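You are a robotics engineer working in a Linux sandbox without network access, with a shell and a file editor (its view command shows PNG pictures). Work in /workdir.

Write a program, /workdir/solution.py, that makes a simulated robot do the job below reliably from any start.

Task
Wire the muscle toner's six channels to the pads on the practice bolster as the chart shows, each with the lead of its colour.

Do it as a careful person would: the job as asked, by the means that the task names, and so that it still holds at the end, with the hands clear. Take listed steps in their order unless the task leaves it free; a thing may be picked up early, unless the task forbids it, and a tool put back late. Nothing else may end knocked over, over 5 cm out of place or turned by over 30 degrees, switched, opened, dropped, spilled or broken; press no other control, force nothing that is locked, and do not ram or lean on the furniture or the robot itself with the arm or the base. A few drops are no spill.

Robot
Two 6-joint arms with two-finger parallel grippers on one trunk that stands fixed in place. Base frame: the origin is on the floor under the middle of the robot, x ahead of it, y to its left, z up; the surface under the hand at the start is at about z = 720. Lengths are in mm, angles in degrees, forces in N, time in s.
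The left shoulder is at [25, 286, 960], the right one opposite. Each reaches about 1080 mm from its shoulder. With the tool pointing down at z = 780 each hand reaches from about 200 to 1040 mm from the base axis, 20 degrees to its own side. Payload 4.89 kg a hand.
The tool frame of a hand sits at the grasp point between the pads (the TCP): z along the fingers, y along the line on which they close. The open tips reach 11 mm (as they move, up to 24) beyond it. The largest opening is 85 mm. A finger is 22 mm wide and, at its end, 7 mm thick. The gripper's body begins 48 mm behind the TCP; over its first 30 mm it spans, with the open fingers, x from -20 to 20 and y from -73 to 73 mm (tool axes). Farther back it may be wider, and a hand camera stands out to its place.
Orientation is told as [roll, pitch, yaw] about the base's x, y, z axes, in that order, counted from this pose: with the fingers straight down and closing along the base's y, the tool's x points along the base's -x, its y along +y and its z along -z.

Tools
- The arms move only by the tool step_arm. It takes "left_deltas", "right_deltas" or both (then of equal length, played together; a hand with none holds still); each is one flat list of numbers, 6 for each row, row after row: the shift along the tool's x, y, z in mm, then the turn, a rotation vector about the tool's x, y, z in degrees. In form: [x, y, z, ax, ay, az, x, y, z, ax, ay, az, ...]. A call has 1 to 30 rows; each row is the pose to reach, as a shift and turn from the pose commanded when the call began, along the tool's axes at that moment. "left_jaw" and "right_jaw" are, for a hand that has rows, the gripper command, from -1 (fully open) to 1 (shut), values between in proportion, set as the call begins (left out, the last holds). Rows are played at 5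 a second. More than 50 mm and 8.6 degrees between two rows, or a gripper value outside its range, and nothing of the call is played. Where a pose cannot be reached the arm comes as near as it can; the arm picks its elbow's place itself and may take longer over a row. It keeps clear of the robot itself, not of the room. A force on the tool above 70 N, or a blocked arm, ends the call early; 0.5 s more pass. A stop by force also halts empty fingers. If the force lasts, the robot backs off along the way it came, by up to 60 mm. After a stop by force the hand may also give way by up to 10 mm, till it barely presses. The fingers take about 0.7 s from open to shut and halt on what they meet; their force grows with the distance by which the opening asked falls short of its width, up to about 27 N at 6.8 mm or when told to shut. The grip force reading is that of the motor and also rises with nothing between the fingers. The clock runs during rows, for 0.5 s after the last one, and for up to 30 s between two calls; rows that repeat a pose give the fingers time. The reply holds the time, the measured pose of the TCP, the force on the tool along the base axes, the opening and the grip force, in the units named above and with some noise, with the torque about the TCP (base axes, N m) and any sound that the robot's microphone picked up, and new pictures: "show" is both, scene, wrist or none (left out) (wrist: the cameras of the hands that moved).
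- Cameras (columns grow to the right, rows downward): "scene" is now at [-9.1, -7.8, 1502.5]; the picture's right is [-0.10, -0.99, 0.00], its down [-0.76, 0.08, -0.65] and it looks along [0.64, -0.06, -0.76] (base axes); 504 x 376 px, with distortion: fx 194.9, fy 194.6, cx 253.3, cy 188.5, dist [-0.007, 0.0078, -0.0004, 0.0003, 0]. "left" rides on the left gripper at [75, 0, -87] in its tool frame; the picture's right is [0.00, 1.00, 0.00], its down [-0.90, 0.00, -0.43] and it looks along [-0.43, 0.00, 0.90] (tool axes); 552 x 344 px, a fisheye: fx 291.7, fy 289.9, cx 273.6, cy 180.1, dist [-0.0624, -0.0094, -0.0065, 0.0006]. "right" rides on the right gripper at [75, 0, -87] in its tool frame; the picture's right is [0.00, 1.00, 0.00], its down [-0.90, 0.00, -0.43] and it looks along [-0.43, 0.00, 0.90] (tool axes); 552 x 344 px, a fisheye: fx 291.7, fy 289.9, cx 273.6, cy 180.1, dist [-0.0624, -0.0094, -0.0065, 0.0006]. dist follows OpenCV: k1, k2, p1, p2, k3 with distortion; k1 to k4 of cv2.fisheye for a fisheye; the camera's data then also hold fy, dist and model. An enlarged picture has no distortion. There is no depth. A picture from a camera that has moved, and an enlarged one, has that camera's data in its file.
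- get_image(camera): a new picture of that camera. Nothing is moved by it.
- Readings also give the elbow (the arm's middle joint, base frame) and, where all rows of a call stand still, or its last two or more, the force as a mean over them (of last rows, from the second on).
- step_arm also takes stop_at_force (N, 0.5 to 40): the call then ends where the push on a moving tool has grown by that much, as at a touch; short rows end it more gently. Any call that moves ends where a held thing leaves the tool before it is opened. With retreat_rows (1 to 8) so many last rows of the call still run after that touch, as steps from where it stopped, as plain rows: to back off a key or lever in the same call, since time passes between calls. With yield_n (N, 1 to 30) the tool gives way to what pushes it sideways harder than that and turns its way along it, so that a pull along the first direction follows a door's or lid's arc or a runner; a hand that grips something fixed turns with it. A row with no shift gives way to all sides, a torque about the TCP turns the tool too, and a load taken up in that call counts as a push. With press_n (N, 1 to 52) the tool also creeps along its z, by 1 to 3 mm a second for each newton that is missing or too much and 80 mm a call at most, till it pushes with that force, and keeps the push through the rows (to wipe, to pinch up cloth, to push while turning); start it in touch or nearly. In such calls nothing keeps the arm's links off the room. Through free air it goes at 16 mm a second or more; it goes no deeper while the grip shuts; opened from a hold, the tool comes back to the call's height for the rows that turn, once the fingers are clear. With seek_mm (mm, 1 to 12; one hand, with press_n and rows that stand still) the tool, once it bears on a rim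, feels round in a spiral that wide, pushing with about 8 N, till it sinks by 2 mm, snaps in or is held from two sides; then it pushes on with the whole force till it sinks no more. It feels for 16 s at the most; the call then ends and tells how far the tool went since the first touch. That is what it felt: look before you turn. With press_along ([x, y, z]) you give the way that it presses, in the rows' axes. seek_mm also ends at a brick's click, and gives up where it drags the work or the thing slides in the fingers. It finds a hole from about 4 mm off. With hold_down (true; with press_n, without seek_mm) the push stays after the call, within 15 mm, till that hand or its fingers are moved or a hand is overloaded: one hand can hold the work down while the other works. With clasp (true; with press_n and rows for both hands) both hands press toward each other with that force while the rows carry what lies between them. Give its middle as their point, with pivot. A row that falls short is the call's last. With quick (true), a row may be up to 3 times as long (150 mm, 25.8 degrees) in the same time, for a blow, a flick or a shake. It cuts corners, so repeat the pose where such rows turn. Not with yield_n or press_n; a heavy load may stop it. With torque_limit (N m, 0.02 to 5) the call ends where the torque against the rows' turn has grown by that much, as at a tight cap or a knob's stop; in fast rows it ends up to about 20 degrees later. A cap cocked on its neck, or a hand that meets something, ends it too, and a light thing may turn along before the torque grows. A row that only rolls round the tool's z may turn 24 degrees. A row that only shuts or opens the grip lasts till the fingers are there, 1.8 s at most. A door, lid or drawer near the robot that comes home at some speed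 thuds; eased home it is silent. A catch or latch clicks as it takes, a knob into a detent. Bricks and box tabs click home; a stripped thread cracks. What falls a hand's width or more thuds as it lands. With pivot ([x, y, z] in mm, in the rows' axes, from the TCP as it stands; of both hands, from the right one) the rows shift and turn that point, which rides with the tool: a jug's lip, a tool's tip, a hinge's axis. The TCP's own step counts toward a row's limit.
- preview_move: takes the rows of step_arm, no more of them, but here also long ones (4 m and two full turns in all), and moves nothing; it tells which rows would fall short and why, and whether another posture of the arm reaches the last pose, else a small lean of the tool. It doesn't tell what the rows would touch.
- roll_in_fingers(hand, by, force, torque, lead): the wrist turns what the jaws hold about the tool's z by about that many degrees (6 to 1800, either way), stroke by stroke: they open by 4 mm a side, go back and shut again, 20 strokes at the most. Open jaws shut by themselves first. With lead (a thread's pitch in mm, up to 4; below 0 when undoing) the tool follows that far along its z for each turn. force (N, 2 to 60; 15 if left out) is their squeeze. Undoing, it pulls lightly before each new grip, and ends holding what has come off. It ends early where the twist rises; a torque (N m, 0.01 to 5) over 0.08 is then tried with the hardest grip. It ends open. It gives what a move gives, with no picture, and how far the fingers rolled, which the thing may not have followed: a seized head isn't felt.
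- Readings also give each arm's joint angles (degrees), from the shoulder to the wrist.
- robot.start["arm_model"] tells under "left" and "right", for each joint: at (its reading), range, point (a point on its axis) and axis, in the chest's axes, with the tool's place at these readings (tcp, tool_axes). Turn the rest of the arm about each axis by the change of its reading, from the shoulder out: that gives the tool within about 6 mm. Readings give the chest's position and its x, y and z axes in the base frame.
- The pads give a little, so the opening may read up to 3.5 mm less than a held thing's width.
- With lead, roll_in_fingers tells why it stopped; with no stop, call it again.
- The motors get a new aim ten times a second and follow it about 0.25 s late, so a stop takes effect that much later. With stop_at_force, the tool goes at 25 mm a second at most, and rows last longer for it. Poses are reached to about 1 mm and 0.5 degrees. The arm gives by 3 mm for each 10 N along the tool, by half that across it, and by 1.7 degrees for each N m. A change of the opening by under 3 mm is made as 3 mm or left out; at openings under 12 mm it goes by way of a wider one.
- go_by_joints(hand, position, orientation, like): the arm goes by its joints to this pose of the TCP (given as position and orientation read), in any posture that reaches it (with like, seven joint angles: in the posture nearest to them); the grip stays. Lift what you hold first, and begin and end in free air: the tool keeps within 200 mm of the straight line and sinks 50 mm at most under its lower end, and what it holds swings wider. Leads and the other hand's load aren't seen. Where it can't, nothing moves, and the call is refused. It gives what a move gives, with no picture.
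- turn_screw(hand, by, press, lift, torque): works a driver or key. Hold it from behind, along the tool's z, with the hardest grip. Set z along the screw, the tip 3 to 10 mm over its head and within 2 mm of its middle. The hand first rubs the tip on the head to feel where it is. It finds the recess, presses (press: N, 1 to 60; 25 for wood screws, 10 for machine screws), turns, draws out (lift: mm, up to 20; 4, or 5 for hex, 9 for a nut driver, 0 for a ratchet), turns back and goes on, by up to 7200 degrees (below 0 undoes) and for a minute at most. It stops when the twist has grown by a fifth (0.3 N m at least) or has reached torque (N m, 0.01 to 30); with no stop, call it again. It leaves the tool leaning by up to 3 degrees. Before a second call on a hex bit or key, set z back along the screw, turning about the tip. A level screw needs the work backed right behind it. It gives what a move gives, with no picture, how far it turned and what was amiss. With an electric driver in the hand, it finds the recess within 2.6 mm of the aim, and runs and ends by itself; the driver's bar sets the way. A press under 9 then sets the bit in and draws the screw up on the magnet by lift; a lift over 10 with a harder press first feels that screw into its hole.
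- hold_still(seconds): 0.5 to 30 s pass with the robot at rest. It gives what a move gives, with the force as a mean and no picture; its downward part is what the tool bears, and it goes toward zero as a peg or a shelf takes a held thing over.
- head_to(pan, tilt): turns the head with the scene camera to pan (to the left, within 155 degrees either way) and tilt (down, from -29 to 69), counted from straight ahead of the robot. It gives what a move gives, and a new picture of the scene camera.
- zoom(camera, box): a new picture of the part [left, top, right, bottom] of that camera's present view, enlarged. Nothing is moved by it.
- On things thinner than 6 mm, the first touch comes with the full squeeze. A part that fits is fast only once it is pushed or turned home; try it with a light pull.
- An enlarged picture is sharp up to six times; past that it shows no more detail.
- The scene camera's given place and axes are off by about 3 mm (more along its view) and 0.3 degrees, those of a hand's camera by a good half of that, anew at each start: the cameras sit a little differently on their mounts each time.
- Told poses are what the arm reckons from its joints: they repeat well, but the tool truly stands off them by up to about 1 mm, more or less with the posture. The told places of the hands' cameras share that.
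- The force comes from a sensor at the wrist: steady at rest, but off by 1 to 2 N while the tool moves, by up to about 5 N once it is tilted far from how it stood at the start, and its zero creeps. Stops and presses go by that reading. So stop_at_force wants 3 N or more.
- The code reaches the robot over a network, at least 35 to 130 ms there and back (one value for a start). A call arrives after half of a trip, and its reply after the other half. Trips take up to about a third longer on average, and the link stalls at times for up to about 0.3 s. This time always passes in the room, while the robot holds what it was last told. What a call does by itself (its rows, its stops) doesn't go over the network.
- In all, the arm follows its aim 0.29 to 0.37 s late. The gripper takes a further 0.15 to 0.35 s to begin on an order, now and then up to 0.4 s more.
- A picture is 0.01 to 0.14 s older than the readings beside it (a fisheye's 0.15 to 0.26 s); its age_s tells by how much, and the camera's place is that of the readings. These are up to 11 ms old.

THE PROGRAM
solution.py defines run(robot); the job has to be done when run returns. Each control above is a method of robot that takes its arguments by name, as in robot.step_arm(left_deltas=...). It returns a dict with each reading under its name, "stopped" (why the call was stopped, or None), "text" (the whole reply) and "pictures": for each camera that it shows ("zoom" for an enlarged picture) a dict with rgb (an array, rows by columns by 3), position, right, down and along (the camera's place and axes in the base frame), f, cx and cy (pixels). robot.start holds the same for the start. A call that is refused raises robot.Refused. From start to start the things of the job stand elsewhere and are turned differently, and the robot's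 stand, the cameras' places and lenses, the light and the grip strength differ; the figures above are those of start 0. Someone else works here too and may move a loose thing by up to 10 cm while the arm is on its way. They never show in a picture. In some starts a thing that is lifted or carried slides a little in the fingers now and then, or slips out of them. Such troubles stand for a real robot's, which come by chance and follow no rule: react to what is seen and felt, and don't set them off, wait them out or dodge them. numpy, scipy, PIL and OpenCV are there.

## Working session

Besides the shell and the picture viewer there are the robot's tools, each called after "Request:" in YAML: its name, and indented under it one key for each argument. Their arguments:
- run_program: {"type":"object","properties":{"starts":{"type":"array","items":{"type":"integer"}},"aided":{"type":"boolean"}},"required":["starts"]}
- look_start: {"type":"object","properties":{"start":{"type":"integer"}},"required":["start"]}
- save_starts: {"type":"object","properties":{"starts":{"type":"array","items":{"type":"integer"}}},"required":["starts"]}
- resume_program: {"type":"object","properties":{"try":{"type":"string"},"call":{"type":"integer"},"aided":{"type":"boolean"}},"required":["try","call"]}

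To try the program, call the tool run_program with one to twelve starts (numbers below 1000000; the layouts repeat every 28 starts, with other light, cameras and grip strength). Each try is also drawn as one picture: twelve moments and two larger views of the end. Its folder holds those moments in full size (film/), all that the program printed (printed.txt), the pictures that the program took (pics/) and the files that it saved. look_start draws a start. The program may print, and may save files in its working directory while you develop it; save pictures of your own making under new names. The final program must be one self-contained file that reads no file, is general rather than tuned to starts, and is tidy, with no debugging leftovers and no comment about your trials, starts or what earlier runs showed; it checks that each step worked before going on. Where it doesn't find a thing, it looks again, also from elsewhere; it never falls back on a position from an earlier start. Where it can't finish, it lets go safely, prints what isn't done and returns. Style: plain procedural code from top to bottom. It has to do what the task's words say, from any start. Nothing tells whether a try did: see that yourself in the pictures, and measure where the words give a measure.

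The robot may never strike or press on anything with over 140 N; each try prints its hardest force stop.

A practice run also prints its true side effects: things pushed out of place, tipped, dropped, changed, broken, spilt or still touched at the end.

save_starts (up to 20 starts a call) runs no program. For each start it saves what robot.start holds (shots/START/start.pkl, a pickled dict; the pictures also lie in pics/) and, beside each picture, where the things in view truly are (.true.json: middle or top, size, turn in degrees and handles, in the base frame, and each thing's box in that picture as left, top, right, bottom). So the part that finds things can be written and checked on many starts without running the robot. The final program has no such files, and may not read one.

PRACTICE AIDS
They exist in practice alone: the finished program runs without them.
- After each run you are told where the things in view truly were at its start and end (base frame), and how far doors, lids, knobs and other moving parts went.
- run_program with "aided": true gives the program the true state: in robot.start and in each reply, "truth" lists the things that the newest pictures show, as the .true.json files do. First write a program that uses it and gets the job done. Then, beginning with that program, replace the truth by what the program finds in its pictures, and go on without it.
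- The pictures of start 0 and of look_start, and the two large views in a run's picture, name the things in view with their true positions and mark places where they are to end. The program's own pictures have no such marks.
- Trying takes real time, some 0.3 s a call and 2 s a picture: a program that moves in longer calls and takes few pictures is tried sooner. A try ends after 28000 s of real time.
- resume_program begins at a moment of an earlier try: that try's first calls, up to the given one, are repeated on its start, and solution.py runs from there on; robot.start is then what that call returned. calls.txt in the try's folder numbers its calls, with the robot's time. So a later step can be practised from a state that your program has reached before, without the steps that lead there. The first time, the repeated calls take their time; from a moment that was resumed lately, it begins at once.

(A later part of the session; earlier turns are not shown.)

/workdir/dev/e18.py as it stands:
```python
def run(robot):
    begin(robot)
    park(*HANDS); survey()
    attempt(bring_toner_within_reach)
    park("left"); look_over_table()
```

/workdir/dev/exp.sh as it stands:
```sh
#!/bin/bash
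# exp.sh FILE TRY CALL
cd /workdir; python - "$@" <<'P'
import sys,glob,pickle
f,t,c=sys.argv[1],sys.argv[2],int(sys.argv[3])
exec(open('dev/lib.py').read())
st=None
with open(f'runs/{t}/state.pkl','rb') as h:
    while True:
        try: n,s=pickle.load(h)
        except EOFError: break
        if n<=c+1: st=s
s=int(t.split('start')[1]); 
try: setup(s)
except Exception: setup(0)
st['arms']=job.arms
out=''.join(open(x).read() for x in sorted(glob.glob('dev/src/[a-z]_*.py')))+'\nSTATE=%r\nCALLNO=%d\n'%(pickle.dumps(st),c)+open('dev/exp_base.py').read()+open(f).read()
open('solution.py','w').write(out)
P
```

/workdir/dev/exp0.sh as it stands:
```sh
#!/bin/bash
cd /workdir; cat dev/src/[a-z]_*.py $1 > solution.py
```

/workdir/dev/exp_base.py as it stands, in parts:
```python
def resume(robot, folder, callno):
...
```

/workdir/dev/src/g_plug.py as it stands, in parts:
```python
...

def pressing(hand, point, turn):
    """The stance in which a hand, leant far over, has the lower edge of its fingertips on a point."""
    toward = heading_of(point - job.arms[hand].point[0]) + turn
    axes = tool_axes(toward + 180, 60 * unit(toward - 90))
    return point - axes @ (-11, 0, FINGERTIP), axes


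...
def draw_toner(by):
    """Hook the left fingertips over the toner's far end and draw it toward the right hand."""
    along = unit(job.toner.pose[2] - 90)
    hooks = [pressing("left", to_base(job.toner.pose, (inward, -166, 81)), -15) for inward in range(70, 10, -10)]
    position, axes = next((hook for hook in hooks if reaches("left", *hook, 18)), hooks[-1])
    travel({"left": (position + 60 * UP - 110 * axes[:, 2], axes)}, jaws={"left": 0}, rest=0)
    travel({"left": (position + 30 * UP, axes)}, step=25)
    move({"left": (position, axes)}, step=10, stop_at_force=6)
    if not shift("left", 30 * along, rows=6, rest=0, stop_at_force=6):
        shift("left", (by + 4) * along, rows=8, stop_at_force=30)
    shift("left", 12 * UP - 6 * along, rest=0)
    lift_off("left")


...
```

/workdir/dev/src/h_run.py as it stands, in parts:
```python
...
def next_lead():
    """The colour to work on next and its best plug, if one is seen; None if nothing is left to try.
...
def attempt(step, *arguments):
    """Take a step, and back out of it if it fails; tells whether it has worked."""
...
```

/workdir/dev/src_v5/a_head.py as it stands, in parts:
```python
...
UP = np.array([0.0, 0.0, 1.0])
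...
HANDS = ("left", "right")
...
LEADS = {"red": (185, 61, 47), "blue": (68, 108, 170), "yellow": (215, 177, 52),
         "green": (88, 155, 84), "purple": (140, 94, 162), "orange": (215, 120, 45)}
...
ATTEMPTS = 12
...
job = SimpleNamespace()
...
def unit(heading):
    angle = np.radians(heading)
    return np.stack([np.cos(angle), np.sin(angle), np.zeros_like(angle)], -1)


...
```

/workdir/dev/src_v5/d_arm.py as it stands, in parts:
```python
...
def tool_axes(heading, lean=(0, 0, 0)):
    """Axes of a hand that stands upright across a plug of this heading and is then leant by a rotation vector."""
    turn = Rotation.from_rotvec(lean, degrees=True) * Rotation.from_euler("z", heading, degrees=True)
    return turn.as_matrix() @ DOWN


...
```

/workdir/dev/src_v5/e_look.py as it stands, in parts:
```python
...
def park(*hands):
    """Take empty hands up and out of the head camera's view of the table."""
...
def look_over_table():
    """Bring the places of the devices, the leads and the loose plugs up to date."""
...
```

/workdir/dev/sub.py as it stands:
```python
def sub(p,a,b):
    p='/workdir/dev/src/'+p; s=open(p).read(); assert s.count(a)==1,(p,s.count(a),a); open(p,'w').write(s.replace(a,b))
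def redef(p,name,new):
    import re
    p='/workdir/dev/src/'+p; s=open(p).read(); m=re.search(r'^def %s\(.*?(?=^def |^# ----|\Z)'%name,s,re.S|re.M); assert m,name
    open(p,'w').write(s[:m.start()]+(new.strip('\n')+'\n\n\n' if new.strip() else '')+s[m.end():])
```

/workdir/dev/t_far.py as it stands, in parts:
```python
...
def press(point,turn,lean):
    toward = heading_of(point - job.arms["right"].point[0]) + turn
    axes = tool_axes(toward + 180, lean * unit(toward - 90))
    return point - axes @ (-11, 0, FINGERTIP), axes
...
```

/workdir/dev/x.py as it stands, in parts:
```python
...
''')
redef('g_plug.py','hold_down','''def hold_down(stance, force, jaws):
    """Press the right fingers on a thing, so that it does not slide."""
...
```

```bash
cd /workdir; for s in 7 2 16; do echo == $s; sed -n '8,$p' runs/044_start$s/log.txt | cut -c1-170 | head -24;  tail -4 runs/044_start$s/log.txt; done
```

```text
== 7
20#7   move left [930.0, 432.0, 855.0] off [-0.4, 0.1, -0.3] [10.0, 0.0, -47.0] F [-0.6, 0.4, -0.3] w 12.4 j7 -55.5 
20#8 refit toner [966.1, 413.1, -46.8] by [-12.8, 3.8, 0.2] score 0.44 0.43
20#8 DRAW 14.0 18.0
29#10   move left [1027.0, 499.0, 938.0] off [-0.3, -0.2, -0.7] [0.0, 60.0, 168.0] F [-4.0, 0.9, 0.1] w 0.0 j7 163.2 
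31#11   move left [1120.0, 479.0, 853.0] off [0.4, -0.1, 0.8] [0.0, 60.0, 168.0] F [-4.4, 1.1, 0.3] w 0.0 j7 165.2 
33#12   move left [1120.0, 479.0, 823.0] off [0.3, 0.6, -0.2] [-1.0, 60.0, 168.0] F [-4.1, 1.1, 0.6] w 0.0 j7 165.2 
34#13   shift left [-21.9, -20.5, 0.0] at [1114.3, 473.8, 822.8] F [-4.2, 1.2, 1.7] w 0.0 stopped in row 4 (left hand): the force on the tool changed by as much as was as
37#14   shift left [-16.0, -15.1, 0.0] at [1101.8, 466.4, 829.4] F [12.2, 14.8, 9.5] w 0.0 
38#15   shift left [4.4, 4.1, 12.0] at [1102.9, 463.1, 834.8] F [-3.8, 1.2, 0.3] w 0.0 
39#16   shift left [0.0, 0.0, 45.0] at [1102.9, 463.1, 879.4] F [-3.9, 1.0, 0.2] w 0.0 
41#17   shift left [-93.3, 19.4, 90.0] at [1009.6, 482.0, 968.8] F [-3.5, 1.3, 0.0] w 0.0 
48#19   move left [917.0, 436.0, 855.0] off [0.3, 0.4, -0.5] [10.0, -0.0, -47.0] F [-0.5, -0.4, -0.2] w 12.0 j7 -55.6 
48#20 refit toner [960.6, 409.1, -46.2] by [-5.5, -4.0, 0.6] score 0.46 0.46
48#20 DRAW 8.0 12.0
57#22   move left [1021.0, 497.0, 938.0] off [-0.2, -0.4, 0.1] [0.0, 60.0, 168.0] F [-4.3, 0.7, -0.1] w 0.0 j7 163.2 
59#23   move left [1114.0, 477.0, 853.0] off [0.3, -0.1, 0.3] [0.0, 60.0, 168.0] F [-4.1, 1.2, 0.1] w 0.0 j7 165.1 
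62#24   move left [1114.0, 477.0, 823.0] off [-0.4, -0.1, -0.4] [-0.0, 60.0, 168.0] F [-4.4, 1.2, 0.7] w 0.0 j7 165.2 
63#25   shift left [-21.7, -20.7, 0.0] at [1107.5, 471.3, 823.9] F [-3.1, 1.3, 2.6] w 0.0 stopped in row 4 (left hand): the force on the tool changed by as much as was as
65#26   shift left [-11.6, -11.1, 0.0] at [1101.1, 467.2, 827.7] F [14.6, 13.8, 8.4] w 0.0 
66#27   shift left [4.3, 4.1, 12.0] at [1101.1, 464.5, 833.3] F [-3.7, 1.0, 0.3] w 0.0 
68#28   shift left [0.0, 0.0, 45.0] at [1100.9, 464.4, 878.8] F [-3.8, 0.6, -0.4] w 0.0 
69#29   shift left [-93.0, 19.3, 90.5] at [1007.9, 484.0, 969.4] F [-3.6, 0.9, -0.2] w 0.0 
77#31   move left [912.0, 431.0, 855.0] off [0.1, -0.0, -0.2] [10.0, 0.0, -46.0] F [-0.1, -0.1, -0.4] w 12.0 j7 -54.8 
77#32 refit toner [958.4, 407.6, -45.9] by [-2.2, -1.5, 0.3] score 0.46 0.45
105#49 fit toner [969.3, 403.2, -46.0] by [10.9, -4.4, -0.1] score 0.42
105#49 fit bolster [750.6, 179.4, -45.1] by [0.3, 0.3, 0.0] score 0.59
105#49 fit chart [924.1, 84.4, -45.2] by [0.9, 0.3, -0.3] score 0.41
105#49 seats []
== 2
20#7   move left [911.0, 435.0, 855.0] off [-0.1, -2.4, 0.4] [10.0, 0.0, -47.0] F [0.0, 0.0, -0.7] w 12.2 j7 -56.1 
20#8 refit toner [958.2, 424.2, -46.5] by [-1.8, 11.8, 0.5] score 0.43 0.43
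20#8 DRAW 16.0 20.0
29#10   move left [1018.0, 509.0, 938.0] off [-0.6, -0.8, -0.0] [-0.0, 60.0, 168.0] F [0.4, -1.2, -0.8] w 0.0 j7 162.9 
31#11   move left [1112.0, 491.0, 853.0] off [0.5, 0.7, -0.3] [-0.0, 60.0, 168.0] F [0.1, -0.9, -0.2] w 0.0 j7 165.1 
34#12   move left [1112.0, 491.0, 823.0] off [0.4, -0.3, 0.2] [1.0, 60.0, 169.0] F [0.2, -0.4, -0.3] w 0.0 j7 165.4 
35#13   shift left [-21.8, -20.6, 0.0] at [1105.5, 484.2, 823.8] F [0.7, -1.1, 0.7] w 0.0 stopped in row 4 (left hand): the force on the tool changed by as much as was as
38#14   shift left [-17.4, -16.5, 0.0] at [1091.7, 475.7, 829.8] F [16.2, 14.0, 9.5] w 0.0 
38#15   shift left [4.4, 4.1, 12.0] at [1092.4, 471.4, 834.4] F [0.1, -0.4, -0.9] w 0.0 
40#16   shift left [0.0, 0.0, 45.0] at [1093.2, 471.9, 879.4] F [0.4, -0.7, -1.0] w 0.0 
41#17   shift left [-93.4, 18.8, 90.0] at [999.7, 490.7, 968.9] F [0.8, -1.0, -1.2] w 0.0 
49#19   move left [909.0, 447.0, 855.0] off [-0.5, 0.6, 0.8] [10.0, 0.0, -46.0] F [0.2, 0.1, -0.2] w 12.2 j7 -56.2 
49#20 refit toner [950.9, 418.4, -45.8] by [-7.2, -5.8, 0.7] score 0.46 0.46
49#20 DRAW 8.0 12.0
58#22   move left [1010.0, 506.0, 938.0] off [0.3, -0.3, 0.3] [0.0, 60.0, 169.0] F [0.1, -1.5, -1.2] w 0.0 j7 163.1 
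60#23   move left [1104.0, 487.0, 853.0] off [-0.4, 0.4, -0.8] [0.0, 60.0, 168.0] F [0.6, -0.3, -0.4] w 0.0 j7 164.9 
62#24   move left [1104.0, 487.0, 823.0] off [0.2, -0.3, 0.2] [0.0, 60.0, 168.0] F [0.4, -0.8, -0.5] w 0.0 j7 165.0 
63#25   shift left [-21.5, -20.9, 0.0] at [1097.0, 481.2, 823.9] F [1.0, 0.1, -0.9] w 0.0 stopped in row 4 (left hand): the force on the tool changed by as much as was as
66#26   shift left [-11.5, -11.1, 0.0] at [1090.3, 476.1, 828.6] F [17.8, 11.4, 7.3] w 0.0 
67#27   shift left [4.3, 4.2, 12.0] at [1090.2, 474.1, 834.0] F [0.1, -0.5, -0.9] w 0.0 
68#28   shift left [0.0, 0.0, 45.0] at [1090.4, 474.2, 879.5] F [0.2, -0.1, -1.2] w 0.0 
70#29   shift left [-93.4, 19.0, 90.0] at [996.8, 492.3, 969.6] F [0.7, -0.7, -0.9] w 0.0 
77#31   move left [902.0, 440.0, 855.0] off [-0.7, -0.5, 0.1] [10.0, -0.0, -46.0] F [0.5, 0.3, -0.6] w 12.2 j7 -54.8 
77#32 refit toner [948.9, 417.4, -45.6] by [-2.0, -1.0, 0.2] score 0.47 0.47
105#49 fit toner [948.6, 404.6, -45.9] by [-0.3, -12.8, -0.3] score 0.41
105#49 fit bolster [748.2, 163.9, -46.2] by [0.0, 0.3, 0.0] score 0.57
105#49 fit chart [966.0, 64.4, -35.4] by [0.6, 0.6, -0.2] score 0.44
105#49 seats []
== 16
20#7   move left [915.0, 441.0, 855.0] off [-0.2, -2.2, -1.2] [10.0, 0.0, -44.0] F [0.4, -0.1, -0.1] w 12.0 j7 -53.2 
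20#8 refit toner [958.0, 411.6, -43.6] by [-7.0, -8.8, 0.3] score 0.41 0.41
20#8 DRAW 10.0 14.0
29#10   move left [1015.0, 506.0, 938.0] off [-0.2, -0.1, -0.5] [0.0, 60.0, 168.0] F [-0.8, -0.9, -0.7] w 0.0 j7 163.0 
31#11   move left [1108.0, 487.0, 853.0] off [-0.1, 0.1, 0.1] [-0.0, 60.0, 168.0] F [0.0, -1.0, -0.5] w 0.0 j7 165.1 
33#12   move left [1108.0, 487.0, 823.0] off [-0.2, 0.4, 0.1] [-0.0, 60.0, 168.0] F [0.0, -1.2, -0.6] w 0.0 j7 165.2 
34#13   shift left [-20.7, -21.7, 0.0] at [1104.3, 482.5, 824.0] F [1.3, -1.1, 1.9] w 0.0 stopped in row 4 (left hand): the force on the tool changed by as much as was as
37#14   shift left [-12.4, -13.0, 0.0] at [1096.3, 477.3, 828.9] F [18.4, 13.5, 8.6] w 0.0 
38#15   shift left [4.1, 4.3, 12.0] at [1095.3, 474.1, 834.3] F [-0.4, -1.0, -0.9] w 0.0 
39#16   shift left [0.0, 0.0, 45.0] at [1096.0, 474.3, 879.8] F [0.6, -0.9, -1.2] w 0.0 
41#17   shift left [-93.2, 19.1, 90.2] at [1002.2, 493.2, 969.6] F [0.0, -0.9, -0.2] w 0.0 
48#19   move left [908.0, 432.0, 855.0] off [-0.2, -0.5, 0.0] [10.0, 0.0, -43.0] F [0.3, 0.2, -0.9] w 12.0 j7 -51.9 
48#20 refit toner [955.5, 410.1, -43.2] by [-2.5, -1.5, 0.4] score 0.42 0.42
48#20 DRAW 8.0 12.0
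56#22   move left [1012.0, 505.0, 938.0] off [0.2, 0.3, -0.4] [-0.0, 60.0, 168.0] F [-0.3, -1.0, -1.0] w 0.0 j7 162.8 
59#23   move left [1105.0, 486.0, 853.0] off [-0.2, -0.7, 0.3] [1.0, 60.0, 169.0] F [-0.2, -1.1, -0.4] w 0.0 j7 165.5 
61#24   move left [1105.0, 486.0, 823.0] off [0.0, 0.2, -0.0] [-0.0, 60.0, 168.0] F [-0.8, -1.3, -0.4] w 0.0 j7 164.9 
62#25   shift left [-20.5, -21.9, 0.0] at [1100.9, 481.5, 823.6] F [0.7, -0.8, 1.6] w 0.0 stopped in row 4 (left hand): the force on the tool changed by as much as was as
65#26   shift left [-11.0, -11.7, 0.0] at [1093.1, 475.7, 828.5] F [11.7, 10.2, 10.0] w 0.0 
66#27   shift left [4.1, 4.4, 12.0] at [1094.4, 474.4, 833.6] F [-0.3, -1.3, -0.8] w 0.0 
67#28   shift left [0.0, 0.0, 45.0] at [1094.5, 474.6, 879.3] F [-0.1, -0.5, -0.6] w 0.0 
69#29   shift left [-93.4, 19.2, 89.8] at [1001.9, 493.8, 969.1] F [0.3, -1.0, -0.9] w 0.0 
77#31   move left [905.0, 430.0, 855.0] off [-0.9, 0.3, 0.2] [10.0, 0.0, -43.0] F [0.9, 0.0, -0.5] w 12.0 j7 -51.3 
77#32 refit toner [952.8, 407.8, -42.9] by [-2.8, -2.2, 0.3] score 0.43 0.43
105#49 fit toner [958.1, 415.9, -43.2] by [5.3, 8.1, -0.2] score 0.5
105#49 fit bolster [693.2, 238.8, -46.4] by [0.0, 0.3, 0.0] score 0.6
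105#49 fit chart [996.2, 143.1, -36.1] by [0.9, 1.2, -0.2] score 0.51
105#49 seats []
```

```bash
cd /workdir; python - <<'P'
import sys; sys.path.insert(0,'dev')
from sub import *
sub('g_plug.py','def pressing(hand, point, turn):','def pressing(hand, point, turn, lean=60):')
sub('g_plug.py','axes = tool_axes(toward + 180, 60 * unit(toward - 90))','axes = tool_axes(toward + 180, lean * unit(toward - 90))')
sub('g_plug.py','(inward, -166, 81)), -15)','(inward, -164, 80)), -15, 48)')
sub('g_plug.py','(by + 4) * along, rows=8, stop_at_force=30)','(by + 9) * along - 2 * UP, rows=8, stop_at_force=35)')
P
dev/exp0.sh dev/e18.py; grep -n "PICK\|lay \|TROUBLE" runs/040_start19/log.txt | cut -c1-120 | head -30; grep -n " seats " runs/040_start19/log.txt | head -9
```

```text
34:41#21 PICK left blue along -5.0 raised 0.2 width 12.5 offset [-5.5, 0.0, 19.7]
36:42#22 lay blue spot [-77.4, 298.2, 0.0]
98:144#71 PICK left blue along -5.0 raised 0.3 width 11.9 offset [-4.7, 0.0, 19.0]
155:232#115 PICK left purple along -5.0 raised 0.3 width 11.9 offset [-5.1, -0.0, 19.5]
157:234#116 lay purple spot [-77.2, 370.7, 0.0]
218:335#166 PICK left purple along -5.0 raised 0.2 width 11.9 offset [-4.7, -0.0, 19.2]
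273:417#210 PICK left orange along -5.0 raised 0.3 width 11.9 offset [-5.1, 0.0, 18.9]
275:419#211 lay orange spot [-77.9, 370.5, 0.0]
339:523#264 PICK left orange along -5.0 raised 0.0 width 12.5 offset [-5.3, -0.0, 19.3]
392:609#308 PICK left red along -5.0 raised 0.2 width 11.9 offset [-4.6, 0.0, 19.1]
394:611#309 lay red spot [-75.9, 254.6, 0.0]
451:717#361 PICK left red along 0.0 raised 0.3 width 2.3 offset [-0.3, -0.0, 19.0]
456:722#364 TROUBLE red the left hand was held up on its way
488:774#395 PICK left red along 0.0 raised 0.3 width 2.0 offset [-0.1, 0.0, 19.1]
493:780#398 TROUBLE red the left hand was held up on its way
526:835#430 PICK left red along 0.0 raised 0.3 width 2.0 offset [-0.4, 0.0, 18.7]
529:839#432 TROUBLE red the left hand was held up on its way
562:894#464 PICK left red along 0.0 raised 0.2 width 2.0 offset [0.4, -0.0, 18.9]
565:898#466 TROUBLE red the left hand was held up on its way
592:939#490 PICK left yellow along -5.0 raised 0.2 width 11.9 offset [-5.4, -0.0, 19.0]
594:941#491 lay yellow spot [-76.4, 362.6, 0.0]
647:1043#538 PICK left yellow along -5.0 raised 0.2 width 11.9 offset [-5.5, -0.0, 18.9]
692:1121#578 PICK left green along -5.0 raised 0.3 width 12.5 offset [-4.9, -0.0, 19.5]
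694:1123#579 lay green spot [-77.1, 369.2, 0.0]
746:1224#628 PICK left green along -5.0 raised 0.2 width 11.9 offset [-5.6, -0.0, 18.9]
812:1342#692 PICK left red along 0.0 raised 0.1 width 2.0 offset [-0.0, 0.0, 19.1]
815:1345#694 TROUBLE red the left hand was held up on its way
844:1398#726 PICK left red along 0.0 raised 0.1 width 1.7 offset [-0.1, -0.0, 19.1]
847:1402#728 TROUBLE red the left hand was held up on its way
868:1437#751 TROUBLE red the left hand cannot reach a place
11:6#12 seats []
76:121#62 seats [10.0]
134:208#106 seats [10.0, 10.0]
198:312#157 seats [10.0, 10.0, 10.0]
254:391#201 seats [10.0, 10.0, 10.0, 10.0]
321:500#255 seats [10.0, 10.0, 10.0, 10.0, 10.0]
375:586#299 seats [10.0, 10.0, 10.0, 10.0, 10.0, 10.0]
430:679#344 seats [10.0, 10.0, 10.0, 10.0, 10.0, 10.0, 10.0]
467:739#378 seats [10.0, 10.0, 10.0, 10.0, 10.0, 10.0, 10.0]
```

Request:
run_program:
  starts: [7,16]

```text
start 7: the program ran to its end; ended at 82 s after 39 calls; force stops 0; side effects: none; picture: runs/045_start7/film.png
truly, at the start (base frame, mm): red toner lead middle [679.0, -149.0, 722.0]; red toner plug middle [558.0, 11.0, 726.0], turned 35.0 degrees; red toner plug middle [576.0, -50.0, 726.0], turned 35.0 degrees; blue toner lead middle [690.0, -283.0, 723.0]; blue toner plug middle [565.0, -133.0, 726.0], turned 36.0 degrees; blue toner plug middle [582.0, -183.0, 726.0], turned 44.0 degrees; yellow toner lead middle [811.0, -188.0, 724.0]; yellow toner plug middle [682.0, -24.0, 726.0], turned 43.0 degrees; yellow toner plug middle [727.0, -92.0, 726.0], turned 25.0 degrees; green toner lead middle [598.0, -263.0, 722.0]; green toner plug middle [493.0, -91.0, 726.0], turned 34.0 degrees; green toner plug middle [509.0, -153.0, 726.0],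 turned 34.0 degrees; purple toner lead middle [764.0, -173.0, 722.0]; purple toner plug middle [619.0, -37.0, 726.0], turned 41.0 degrees; purple toner plug middle [649.0, -89.0, 726.0], turned 50.0 degrees; orange toner lead middle [755.0, -293.0, 723.0]
truly, at the end (base frame, mm): red toner lead middle [679.0, -149.0, 722.0]; red toner plug middle [558.0, 11.0, 726.0], turned 35.0 degrees; red toner plug middle [576.0, -50.0, 726.0], turned 35.0 degrees; blue toner lead middle [690.0, -283.0, 723.0]; blue toner plug middle [565.0, -133.0, 726.0], turned 36.0 degrees; blue toner plug middle [582.0, -183.0, 726.0], turned 44.0 degrees; yellow toner lead middle [811.0, -188.0, 724.0]; yellow toner plug middle [682.0, -24.0, 726.0], turned 43.0 degrees; yellow toner plug middle [727.0, -92.0, 726.0], turned 25.0 degrees; green toner lead middle [598.0, -263.0, 722.0]; green toner plug middle [493.0, -91.0, 726.0], turned 34.0 degrees; green toner plug middle [509.0, -153.0, 726.0], turned 34.0 degrees; purple toner lead middle [764.0, -173.0, 722.0]; purple toner plug middle [619.0, -37.0, 726.0], turned 41.0 degrees; purple toner plug middle [649.0, -89.0, 726.0], turned 50.0 degrees; orange toner lead middle [755.0, -293.0, 723.0]

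start 16: the program ran to its end; ended at 53 s after 27 calls; force stops 0; side effects: none; picture: runs/045_start16/film.png
truly, at the start (base frame, mm): red toner lead middle [700.0, 17.0, 722.0]; red toner plug middle [503.0, 58.0, 726.0], turned 81.0 degrees; red toner plug middle [559.0, 28.0, 726.0], turned 81.0 degrees; blue toner lead middle [648.0, -248.0, 723.0]; blue toner plug middle [519.0, -92.0, 726.0], turned 44.0 degrees; blue toner plug middle [549.0, -150.0, 726.0], turned 45.0 degrees; yellow toner lead middle [799.0, -153.0, 723.0]; yellow toner plug middle [664.0, -2.0, 726.0], turned 44.0 degrees; yellow toner plug middle [691.0, -62.0, 726.0], turned 41.0 degrees; green toner lead middle [622.0, -260.0, 723.0]; green toner plug middle [466.0, -139.0, 726.0], turned 57.0 degrees; green toner plug middle [495.0, -186.0, 726.0], turned 54.0 degrees; purple toner lead middle [811.0, -207.0, 723.0]; purple toner plug middle [652.0, -76.0, 726.0], turned 53.0 degrees; purple toner plug middle [697.0, -136.0, 726.0], turned 38.0 degrees; orange toner lead middle [732.0, -240.0, 722.0]
truly, at the end (base frame, mm): red toner lead middle [700.0, 17.0, 722.0]; red toner plug middle [503.0, 58.0, 726.0], turned 81.0 degrees; red toner plug middle [559.0, 28.0, 726.0], turned 81.0 degrees; blue toner lead middle [648.0, -248.0, 723.0]; blue toner plug middle [519.0, -92.0, 726.0], turned 44.0 degrees; blue toner plug middle [549.0, -150.0, 726.0], turned 45.0 degrees; yellow toner lead middle [799.0, -153.0, 723.0]; yellow toner plug middle [664.0, -2.0, 726.0], turned 44.0 degrees; yellow toner plug middle [691.0, -62.0, 726.0], turned 41.0 degrees; green toner lead middle [622.0, -260.0, 723.0]; green toner plug middle [466.0, -139.0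, 726.0], turned 57.0 degrees; green toner plug middle [495.0, -186.0, 726.0], turned 54.0 degrees; purple toner lead middle [811.0, -207.0, 723.0]; purple toner plug middle [652.0, -76.0, 726.0], turned 53.0 degrees; purple toner plug middle [697.0, -136.0, 726.0], turned 38.0 degrees; orange toner lead middle [732.0, -240.0, 722.0]
```

```bash
cd /workdir; for s in 7 16; do echo == $s; sed -n '8,$p' runs/045_start$s/log.txt | cut -c1-170 | head -24;  tail -4 runs/045_start$s/log.txt; done
```

```text
== 7
20#7   move left [930.0, 432.0, 855.0] off [0.2, -0.6, 0.6] [10.0, -0.0, -47.0] F [-0.6, 0.2, -0.6] w 12.4 j7 -55.3 
20#8 refit toner [966.1, 412.8, -46.8] by [-12.8, 3.5, 0.2] score 0.43 0.43
20#8 DRAW 14.0 18.0
29#10   move left [1036.0, 500.0, 958.0] off [-0.6, 0.2, -0.2] [0.0, 48.0, 168.0] F [-3.2, 1.1, -0.1] w 0.0 j7 159.3 
31#11   move left [1116.0, 484.0, 854.0] off [0.5, 0.2, -0.1] [-0.0, 48.0, 168.0] F [-3.6, 1.4, 0.6] w 0.0 j7 161.2 
33#12   move left [1116.0, 484.0, 824.0] off [-0.2, 0.4, 0.6] [-0.0, 48.0, 168.0] F [-3.1, 0.9, 0.6] w 0.0 j7 161.2 
35#13   shift left [-21.9, -20.5, 0.0] at [1110.8, 477.9, 824.9] F [-3.5, 1.5, 0.4] w 0.0 stopped in row 4 (left hand): the force on the tool changed by as much as was as
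37#14   shift left [-19.7, -18.5, -2.0] at [1095.0, 468.3, 830.8] F [12.2, 17.4, 10.9] w 0.0 
38#15   shift left [4.4, 4.1, 12.0] at [1095.8, 464.8, 834.1] F [-2.1, 3.4, 0.4] w 0.0 
40#16   shift left [0.0, 0.0, 45.0] at [1095.6, 464.0, 879.0] F [-3.3, 1.0, 0.1] w 0.0 
41#17   shift left [-80.0, 17.0, 108.6] at [1015.1, 480.9, 988.2] F [-2.9, 1.3, 0.3] w 0.0 
49#19   move left [917.0, 436.0, 855.0] off [0.3, -0.2, -0.2] [10.0, -0.0, -47.0] F [-0.1, -0.1, -0.5] w 12.0 j7 -55.6 
49#20 refit toner [955.6, 404.8, -45.7] by [-10.5, -8.0, 1.1] score 0.44 0.44
49#20 DRAW 2.0 6.0
57#22   move left [1032.0, 489.0, 958.0] off [0.3, -0.6, 0.1] [0.0, 48.0, 168.0] F [-3.5, 0.7, 0.1] w 0.0 j7 159.1 
59#23   move left [1112.0, 472.0, 854.0] off [-0.2, 0.3, -0.0] [0.0, 48.0, 167.0] F [-3.4, 1.2, 0.5] w 0.0 j7 161.0 
61#24   move left [1112.0, 472.0, 824.0] off [-0.3, 0.5, 0.2] [0.0, 48.0, 168.0] F [-3.3, 1.2, 0.9] w 0.0 j7 161.4 
63#25   shift left [-21.5, -21.0, 0.0] at [1106.0, 465.8, 825.2] F [-2.5, 1.1, 0.9] w 0.0 stopped in row 4 (left hand): the force on the tool changed by as much as was as
65#26   shift left [-10.7, -10.5, -2.0] at [1098.3, 462.3, 827.9] F [10.0, 13.7, 7.8] w 0.0 
66#27   shift left [4.3, 4.2, 12.0] at [1099.4, 460.3, 834.6] F [-2.7, 0.9, 0.2] w 0.0 
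68#28   shift left [0.0, 0.0, 45.0] at [1099.5, 460.1, 879.9] F [-3.3, 0.8, 0.1] w 0.0 
69#29   shift left [-80.1, 17.2, 108.5] at [1019.4, 477.3, 988.1] F [-2.9, 0.9, 0.0] w 0.0 
77#31   move left [906.0, 427.0, 855.0] off [0.8, 0.9, 0.1] [10.0, -0.0, -46.0] F [-0.3, 0.0, -0.2] w 12.0 j7 -54.0 
77#32 refit toner [950.6, 401.6, -45.2] by [-5.0, -3.2, 0.5] score 0.45 0.45
81#39 fit toner [963.1, 398.1, -45.3] by [12.5, -3.4, -0.2] score 0.42
81#39 fit bolster [750.6, 179.4, -45.1] by [0.3, 0.3, 0.0] score 0.59
81#39 fit chart [924.1, 84.4, -45.2] by [0.9, 0.3, -0.3] score 0.41
81#39 seats []
== 16
20#7   move left [915.0, 441.0, 855.0] off [-0.4, 0.5, -1.8] [10.0, 0.0, -44.0] F [0.2, 0.0, -0.1] w 12.0 j7 -53.1 
20#8 refit toner [958.2, 412.1, -43.6] by [-6.2, -8.2, 0.3] score 0.43 0.43
20#8 DRAW 10.0 14.0
29#10   move left [1032.0, 501.0, 958.0] off [0.5, -0.7, 0.6] [-0.0, 48.0, 168.0] F [0.0, -0.4, -1.0] w 0.0 j7 159.2 
31#11   move left [1112.0, 485.0, 854.0] off [0.2, 0.2, -0.9] [-0.0, 48.0, 168.0] F [0.5, -0.4, -0.6] w 0.0 j7 161.0 
33#12   move left [1112.0, 485.0, 824.0] off [-0.2, 0.3, 0.9] [-0.0, 48.0, 168.0] F [0.5, -1.3, -0.3] w 0.0 j7 161.0 
34#13   shift left [-20.7, -21.7, 0.0] at [1106.1, 480.9, 825.6] F [0.7, -0.8, 0.2] w 0.0 stopped in row 4 (left hand): the force on the tool changed by as much as was as
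37#14   shift left [-15.9, -16.7, -2.0] at [1094.0, 470.8, 831.1] F [11.4, 12.2, 9.5] w 0.0 
38#15   shift left [4.1, 4.3, 12.0] at [1095.3, 468.6, 834.5] F [0.4, -0.5, -0.3] w 0.0 
39#16   shift left [0.0, 0.0, 45.0] at [1095.5, 469.0, 879.7] F [0.4, 0.0, -0.4] w 0.0 
41#17   shift left [-80.2, 16.6, 108.5] at [1014.8, 484.7, 988.7] F [0.2, -0.7, 0.2] w 0.0 
48#19   move left [908.0, 432.0, 855.0] off [0.2, -0.3, 0.2] [10.0, -0.0, -44.0] F [0.4, 0.4, -0.9] w 12.0 j7 -52.0 
48#20 refit toner [950.2, 405.4, -42.9] by [-8.0, -6.8, 0.7] score 0.42 0.42
48#20 DRAW 0.0 4.0
53#21   move left [430.0, 440.0, 980.0] off [0.7, -1.7, 0.8] [-0.0, -0.0, -45.0] F [0.6, -0.5, -0.1] w 12.0 j7 -68.9 
53#27 fit toner [956.8, 413.8, -43.2] by [6.6, 8.4, -0.2] score 0.49
53#27 fit bolster [693.5, 238.8, -46.4] by [0.3, 0.0, 0.0] score 0.6
53#27 fit chart [996.6, 142.8, -36.0] by [1.9, 0.9, -0.2] score 0.51
53#27 seats []
53#27 fit toner [956.8, 413.8, -43.2] by [6.6, 8.4, -0.2] score 0.49
53#27 fit bolster [693.5, 238.8, -46.4] by [0.3, 0.0, 0.0] score 0.6
53#27 fit chart [996.6, 142.8, -36.0] by [1.9, 0.9, -0.2] score 0.51
53#27 seats []
```

```bash
cd /workdir; python - <<'P'
import sys; sys.path.insert(0,'dev')
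from sub import *
sub('g_plug.py','(inward, -164, 80)), -15, 48)','(inward, -167, 77)), -15, 48)')
sub('g_plug.py','(by + 9) * along - 2 * UP','(by + 11) * along - 2 * UP')
P
sed -n 295,303p runs/040_start19/calls.txt | cut -c1-100
cat > dev/e19.py <<'P'
def run(robot):
    resume(robot, "", CALLNO)
    look_over_table()
    for _ in range(2):
        for c in LEADS:
            if c != "red": job.failures[c] = ATTEMPTS
        attempt(work_on, *next_lead())
        park(*HANDS); look_over_table()
P
dev/exp.sh dev/e19.py 040_start19 299
```

```text
295 586.1 s zoom
296 586.2 s zoom
297 586.3 s zoom
298 586.4 s zoom
299 586.5 s zoom
300 598.1 s step_arm
301 599.6 s step_arm
302 599.7 s get_image
303 601.5 s step_arm
```

Request:
resume_program:
  try: "040_start19"
  call: 299

```text
start 19: the program ran to its end; ended at 722 s after 64 calls; force stops 1, the hardest at 70 N; side effects: none; picture: runs/046_start19/film.png
truly, at the start (base frame, mm): red toner lead middle [722.0, -262.0, 722.0]; red toner plug middle [577.0, -122.0, 726.0], turned 49.0 degrees; red toner plug middle [609.0, -177.0, 726.0], turned 49.0 degrees; blue toner lead middle [622.0, -207.0, 725.0]; blue toner plug middle [449.0, -116.0, 726.0], turned 65.0 degrees; blue toner plug middle [494.0, -161.0, 726.0], turned 64.0 degrees; yellow toner lead middle [790.0, -214.0, 722.0]; yellow toner plug middle [652.0, -63.0, 726.0], turned 45.0 degrees; yellow toner plug middle [691.0, -118.0, 726.0], turned 41.0 degrees; green toner lead middle [686.0, -350.0, 722.0]; green toner plug middle [527.0, -234.0, 726.0], turned 55.0 degrees; green toner plug middle [559.0, -281.0, 726.0], turned 58.0 degrees; purple toner lead middle [729.0, -216.0, 725.0]; purple toner plug middle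 [589.0, -77.0, 726.0], turned -124.0 degrees; purple toner plug middle [613.0, -132.0, 726.0], turned -126.0 degrees; orange toner lead middle [691.0, -292.0, 723.0]
truly, at the end (base frame, mm): red toner lead middle [758.0, 323.0, 764.0]; red toner plug middle [999.0, 466.0, 756.0], turned -136.0 degrees; red toner plug middle [544.0, 98.0, 756.0], turned 102.0 degrees; blue toner lead middle [776.0, 371.0, 735.0]; blue toner plug middle [968.0, 436.0, 756.0], turned -137.0 degrees; blue toner plug middle [749.0, 270.0, 776.0], turned -134.0 degrees; yellow toner lead middle [790.0, -214.0, 722.0]; yellow toner plug middle [652.0, -63.0, 726.0], turned 45.0 degrees; yellow toner plug middle [691.0, -118.0, 726.0], turned 41.0 degrees; green toner lead middle [686.0, -350.0, 722.0]; green toner plug middle [527.0, -234.0, 726.0], turned 55.0 degrees; green toner plug middle [559.0, -281.0, 726.0], turned 58.0 degrees; purple toner lead middle [635.0, 318.0, 723.0]; purple toner plug middle [873.0, 349.0, 756.0], turned 44.0 degrees; purple toner plug middle [588.0, 106.0, 776.0], turned 45.0 degrees; orange toner lead middle [663.0, 266.0, 752.0]
Setback: the red lead is not seen where it can be taken.
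```

```bash
cd /workdir; cut -c1-200 runs/046_start19/log.txt; ls runs/046_start19/pics/*.png | tr '\n' ' '
```

```text
588#306 fit toner [935.6, 370.8, -47.0] by [-0.3, 0.0, 0.0] score 0.42
588#306 fit bolster [681.9, 165.6, -44.7] by [0.3, 0.3, 0.2] score 0.61
588#306 fit chart [971.6, -7.4, -45.5] by [-0.3, 0.0, 0.0] score 0.49
588#306 seats [10.0, 10.0, 10.0, 10.0, 10.0, 10.0]
588#306   plug red [203.0, 302.0] 140.0 score 0.86 clutter 0.0 pieces 1.0 take [1.0, 1.0] cost 1.0 -0.16
588#306   plug red [141.0, 284.0] 140.0 score 0.86 clutter 0.0 pieces 1.0 take [1.0, 1.0] cost 1.0 -0.76
601#307   move left [571.0, -126.0, 859.0] off [-1.4, -0.8, -0.5] [-0.0, 0.0, 136.0] F [0.6, 0.1, 0.7] w 20.9 j7 172.3 
602#308   move left [571.0, -126.0, 809.0] off [-0.7, 0.1, 0.3] [0.0, 0.0, 136.0] F [-0.2, 0.0, 0.8] w 20.9 j7 171.9 
602#309 close red [577.5, -123.0, 140.0, 9.1] [609.7, -179.7, 140.0, 9.0]
602#309 clutter [0.0, 0.0, 0.0, 0.0, 0.0]
604#310   move left [581.0, -126.0, 764.0] off [0.1, -0.4, -0.2] [0.0, 0.0, 136.0] F [-0.3, 0.1, 0.8] w 20.9 j7 171.5 
606#311   move left [581.0, -126.0, 750.0] off [0.1, -0.4, 0.4] [-0.0, 0.0, 136.0] F [-0.1, 0.5, 0.1] w 20.9 j7 172.2 
608#312   shift left [0.0, 0.0, 0.0] at [581.4, -126.6, 749.9] F [0.2, 0.5, 0.4] w 15.7 
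609#313   shift left [-0.0, -0.0, -11.9] at [581.2, -126.4, 744.2] F [-0.1, 0.2, 1.5] w 15.7 stopped in row 4 (left hand): the force on the tool changed by as much as was asked; the commanded pose now
610#314   shift left [0.0, 0.0, 1.5] at [581.3, -126.5, 745.2] F [0.4, 0.5, 1.0] w 15.7 
612#315   shift left [0.0, 0.0, 0.0] at [581.4, -126.5, 745.2] F [0.2, 0.5, 0.9] w 11.9 
612#315 PICK left red along -5.0 raised 0.2 width 11.9 offset [-5.3, 0.0, 19.0]
614#316   move left [581.0, -126.0, 775.0] off [-0.5, -0.1, 0.0] [-0.0, -0.0, 136.0] F [0.4, 0.3, -0.5] w 11.9 j7 172.2 
614#316 PIN blue None
619#317   move left [581.0, -126.0, 859.0] off [0.5, 0.7, 0.4] [0.0, 0.0, 136.0] F [0.5, 0.3, -0.6] w 11.9 j7 172.0 
633#318   move left [581.0, -126.0, 1189.0] off [1.5, -0.3, 0.1] [0.0, 0.0, 136.0] F [0.7, 0.1, -0.4] w 12.5 j7 171.8 
642#319   move left [567.0, -120.0, 1406.0] off [-0.4, -0.9, 0.2] [-30.0, -0.0, 43.0] F [0.1, 0.0, 0.2] w 12.5 j7 79.2 
642#319 lay red spot [-62.5, 255.0, 0.0]
651#320   move left [489.0, 61.0, 1389.0] off [1.3, -0.1, -1.0] [-5.0, -1.0, 43.0] F [0.5, 0.3, -0.3] w 11.9 j7 68.4 
656#321   move left [498.0, 66.0, 1357.0] off [-0.3, -0.4, 0.0] [-0.0, 0.0, 43.0] F [-0.2, 0.0, 0.2] w 11.9 j7 68.0 
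659#322   move left [599.0, 163.0, 1299.0] off [-0.4, 1.4, 0.0] [0.0, 0.0, 43.0] F [0.2, 0.2, -0.3] w 11.9 j7 55.7 
664#323   move left [953.0, 502.0, 865.0] off [-0.6, 0.7, 0.8] [0.0, 0.0, 43.0] F [-0.5, 0.3, 0.1] w 11.9 j7 29.5 
668#324   move left [911.0, 422.0, 854.0] off [-0.3, 0.0, -0.3] [15.0, 0.0, -47.0] F [0.5, 0.9, -0.4] w 11.9 j7 -54.7 
668#325 refit toner [928.9, 383.0, -46.6] by [-6.8, 12.2, 0.4] score 0.42 0.42
668#327 TAIL red [-39.0, 175.0, 112.0, 29.0, 9.0]
670#328   move left [905.0, 435.0, 855.0] off [0.2, 0.4, 0.2] [10.0, 0.0, -47.0] F [0.7, 0.0, 0.2] w 11.9 j7 -55.8 
670#329 refit toner [928.9, 382.2, -46.7] by [0.0, -0.8, -0.1] score 0.42 0.42
673#330   move left [947.0, 475.0, 809.0] off [0.5, -0.2, -0.5] [10.0, 0.0, -47.0] F [0.5, 0.3, 0.3] w 11.9 j7 -58.0 
673#332 front 3.0 0.3 score 0.66
673#332 GRIP pin 9.5 tilt 0.0 offset [-8.3, 0.3, 19.0]
678#333   move right [824.0, 184.0, 940.0] off [-0.9, 0.2, 0.3] [-0.0, 60.0, -133.0] F [0.5, 1.1, -0.1] w 9.3 j7 168.9 
681#334   move right [889.0, 254.0, 850.0] off [1.0, 0.0, 0.1] [0.0, 60.0, -133.0] F [0.4, 1.2, -0.2] w 9.3 j7 170.2 
683#335   shift right [-0.0, -0.0, -28.0] at [889.6, 253.6, 835.7] F [1.7, 1.7, 0.9] w 9.3 stopped in row 6 (right hand): the force on the tool changed by as much as was asked; the commanded pose now 
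683#335 touch [0.9, -0.1, 1.2]
685#336   shift right [0.0, 0.0, 0.0] at [889.2, 253.1, 835.2] F [-7.0, -3.9, 29.4] w 9.3 
687#337   shift right [0.0, 0.0, 0.0] at [889.1, 252.7, 834.9] F [-10.2, -6.0, 50.3] w 9.3 
691#338   move left [974.0, 486.0, 775.0] off [0.8, 0.7, -2.1] [10.0, -0.0, -47.0] F [0.0, 0.4, 0.1] w 11.9 j7 -58.4 
691#340 hole -0.8 1.0 contrast 0.79
692#341   shift left [2.1, -2.3, 2.0] at [977.3, 483.6, 774.7] F [-0.3, 0.6, -0.1] w 11.9 
696#342   shift left [0.0, 0.0, 0.0] at [990.8, 470.4, 772.8] F [0.7, 2.3, 0.1] w 11.9 the left tool went since the first touch: [7.8, -7.8, -1.3] | stopped in row 2 (left hand): it sank and bears aga
696#342 START red toner depth 10.85 u -0.67 z -2.09 snap 0.0 the left tool went since the first touch: [7.8, -7.8, -1.3] | stopped in row 2 (left hand): it sank and bears again, or 
698#343   shift left [1.9, -1.6, 0.0] at [991.0, 470.4, 772.9] F [-5.7, 4.2, 0.8] w 11.9 
699#344   shift left [1.5, -2.0, 0.1] at [992.4, 468.7, 773.1] F [-8.9, 4.6, 0.3] w 11.9 heard: snap
699#344 HOME toner -107.5 1.0 w 11.9 1,-2,0/10.8 7,2,1/10.9 9,4,0/13.1
700#345   shift left [-1.5, 0.7, 0.0] at [992.3, 468.7, 773.0] F [-2.9, 3.8, -0.3] w 11.9 
703#346   shift left [0.0, 0.0, 0.0] at [991.9, 468.6, 773.0] F [0.2, 0.9, -0.1] w 23.5 
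704#347   shift left [-9.0, -12.2, 83.6] at [983.7, 455.7, 856.9] F [0.8, 1.2, -0.3] w 23.5 
706#348   shift right [0.0, 0.0, 45.0] at [891.6, 255.5, 843.9] F [0.6, 1.5, -0.9] w 9.3 
707#349   shift right [-65.0, -69.7, 90.0] at [827.1, 185.7, 934.5] F [0.4, 0.8, -0.4] w 9.3 
713#350   move left [430.0, 440.0, 980.0] off [-0.4, -3.2, 3.4] [-0.0, 0.0, -45.0] F [0.3, 0.7, -0.3] w 23.5 j7 -68.6 
713#350   move right [400.0, -560.0, 980.0] off [1.8, -0.8, 1.6] [0.0, 0.0, -160.0] F [0.0, 1.1, 0.0] w 9.3 j7 115.9 
713#356 fit toner [935.8, 370.7, -46.9] by [6.9, -11.6, -0.2] score 0.41
713#356 fit bolster [681.9, 165.6, -44.7] by [0.0, 0.0, 0.0] score 0.6
713#356 fit chart [971.9, -7.4, -45.5] by [0.3, 0.0, 0.0] score 0.49
713#356 seats [10.0, 10.0, 10.0, 10.0, 10.0, 10.0, 10.0]
713#356   plug red [-26.0, 128.0] -144.0 score 0.86 clutter 0.0 pieces 1.0 take [0.0, 0.0] cost -64.0 15.0
713#356 TROUBLE work_on the red lead is not seen where it can be taken
713#363 fit toner [935.4, 370.7, -46.9] by [-0.3, 0.0, 0.0] score 0.42
713#363 fit bolster [681.6, 165.6, -44.9] by [-0.3, 0.0, -0.2] score 0.6
713#363 fit chart [971.6, -7.4, -45.5] by [-0.3, 0.0, 0.0] score 0.49
713#363 seats [10.0, 10.0, 10.0, 10.0, 10.0, 10.0, 10.0]
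runs/046_start19/pics/343_zoom.png runs/046_start19/pics/345_scene.png runs/046_start19/pics/346_zoom.png runs/046_start19/pics/347_zoom.png runs/046_start19/pics/348_zoom.png runs/046_start19/pics/349_zoom.png runs/046_start19/pics/350_zoom.png runs/046_start19/pics/353_left.png runs/046_start19/pics/371_left.png runs/046_start19/pics/372_scene.png runs/046_start19/pics/373_zoom.png runs/046_start19/pics/375_left.png runs/046_start19/pics/377_left.png runs/046_start19/pics/378_zoom.png runs/046_start19/pics/385_left.png runs/046_start19/pics/386_zoom.png runs/046_start19/pics/398_scene.png runs/046_start19/pics/399_zoom.png runs/046_start19/pics/400_zoom.png runs/046_start19/pics/401_zoom.png runs/046_start19/pics/402_zoom.png runs/046_start19/pics/403_zoom.png runs/046_start19/pics/404_scene.png runs/046_start19/pics/405_scene.png runs/046_start19/pics/406_zoom.png runs/046_start19/pics/407_zoom.png runs/046_start19/pics/408_zoom.png runs/046_start19/pics/409_zoom.png runs/046_start19/pics/410_zoom.png 
```

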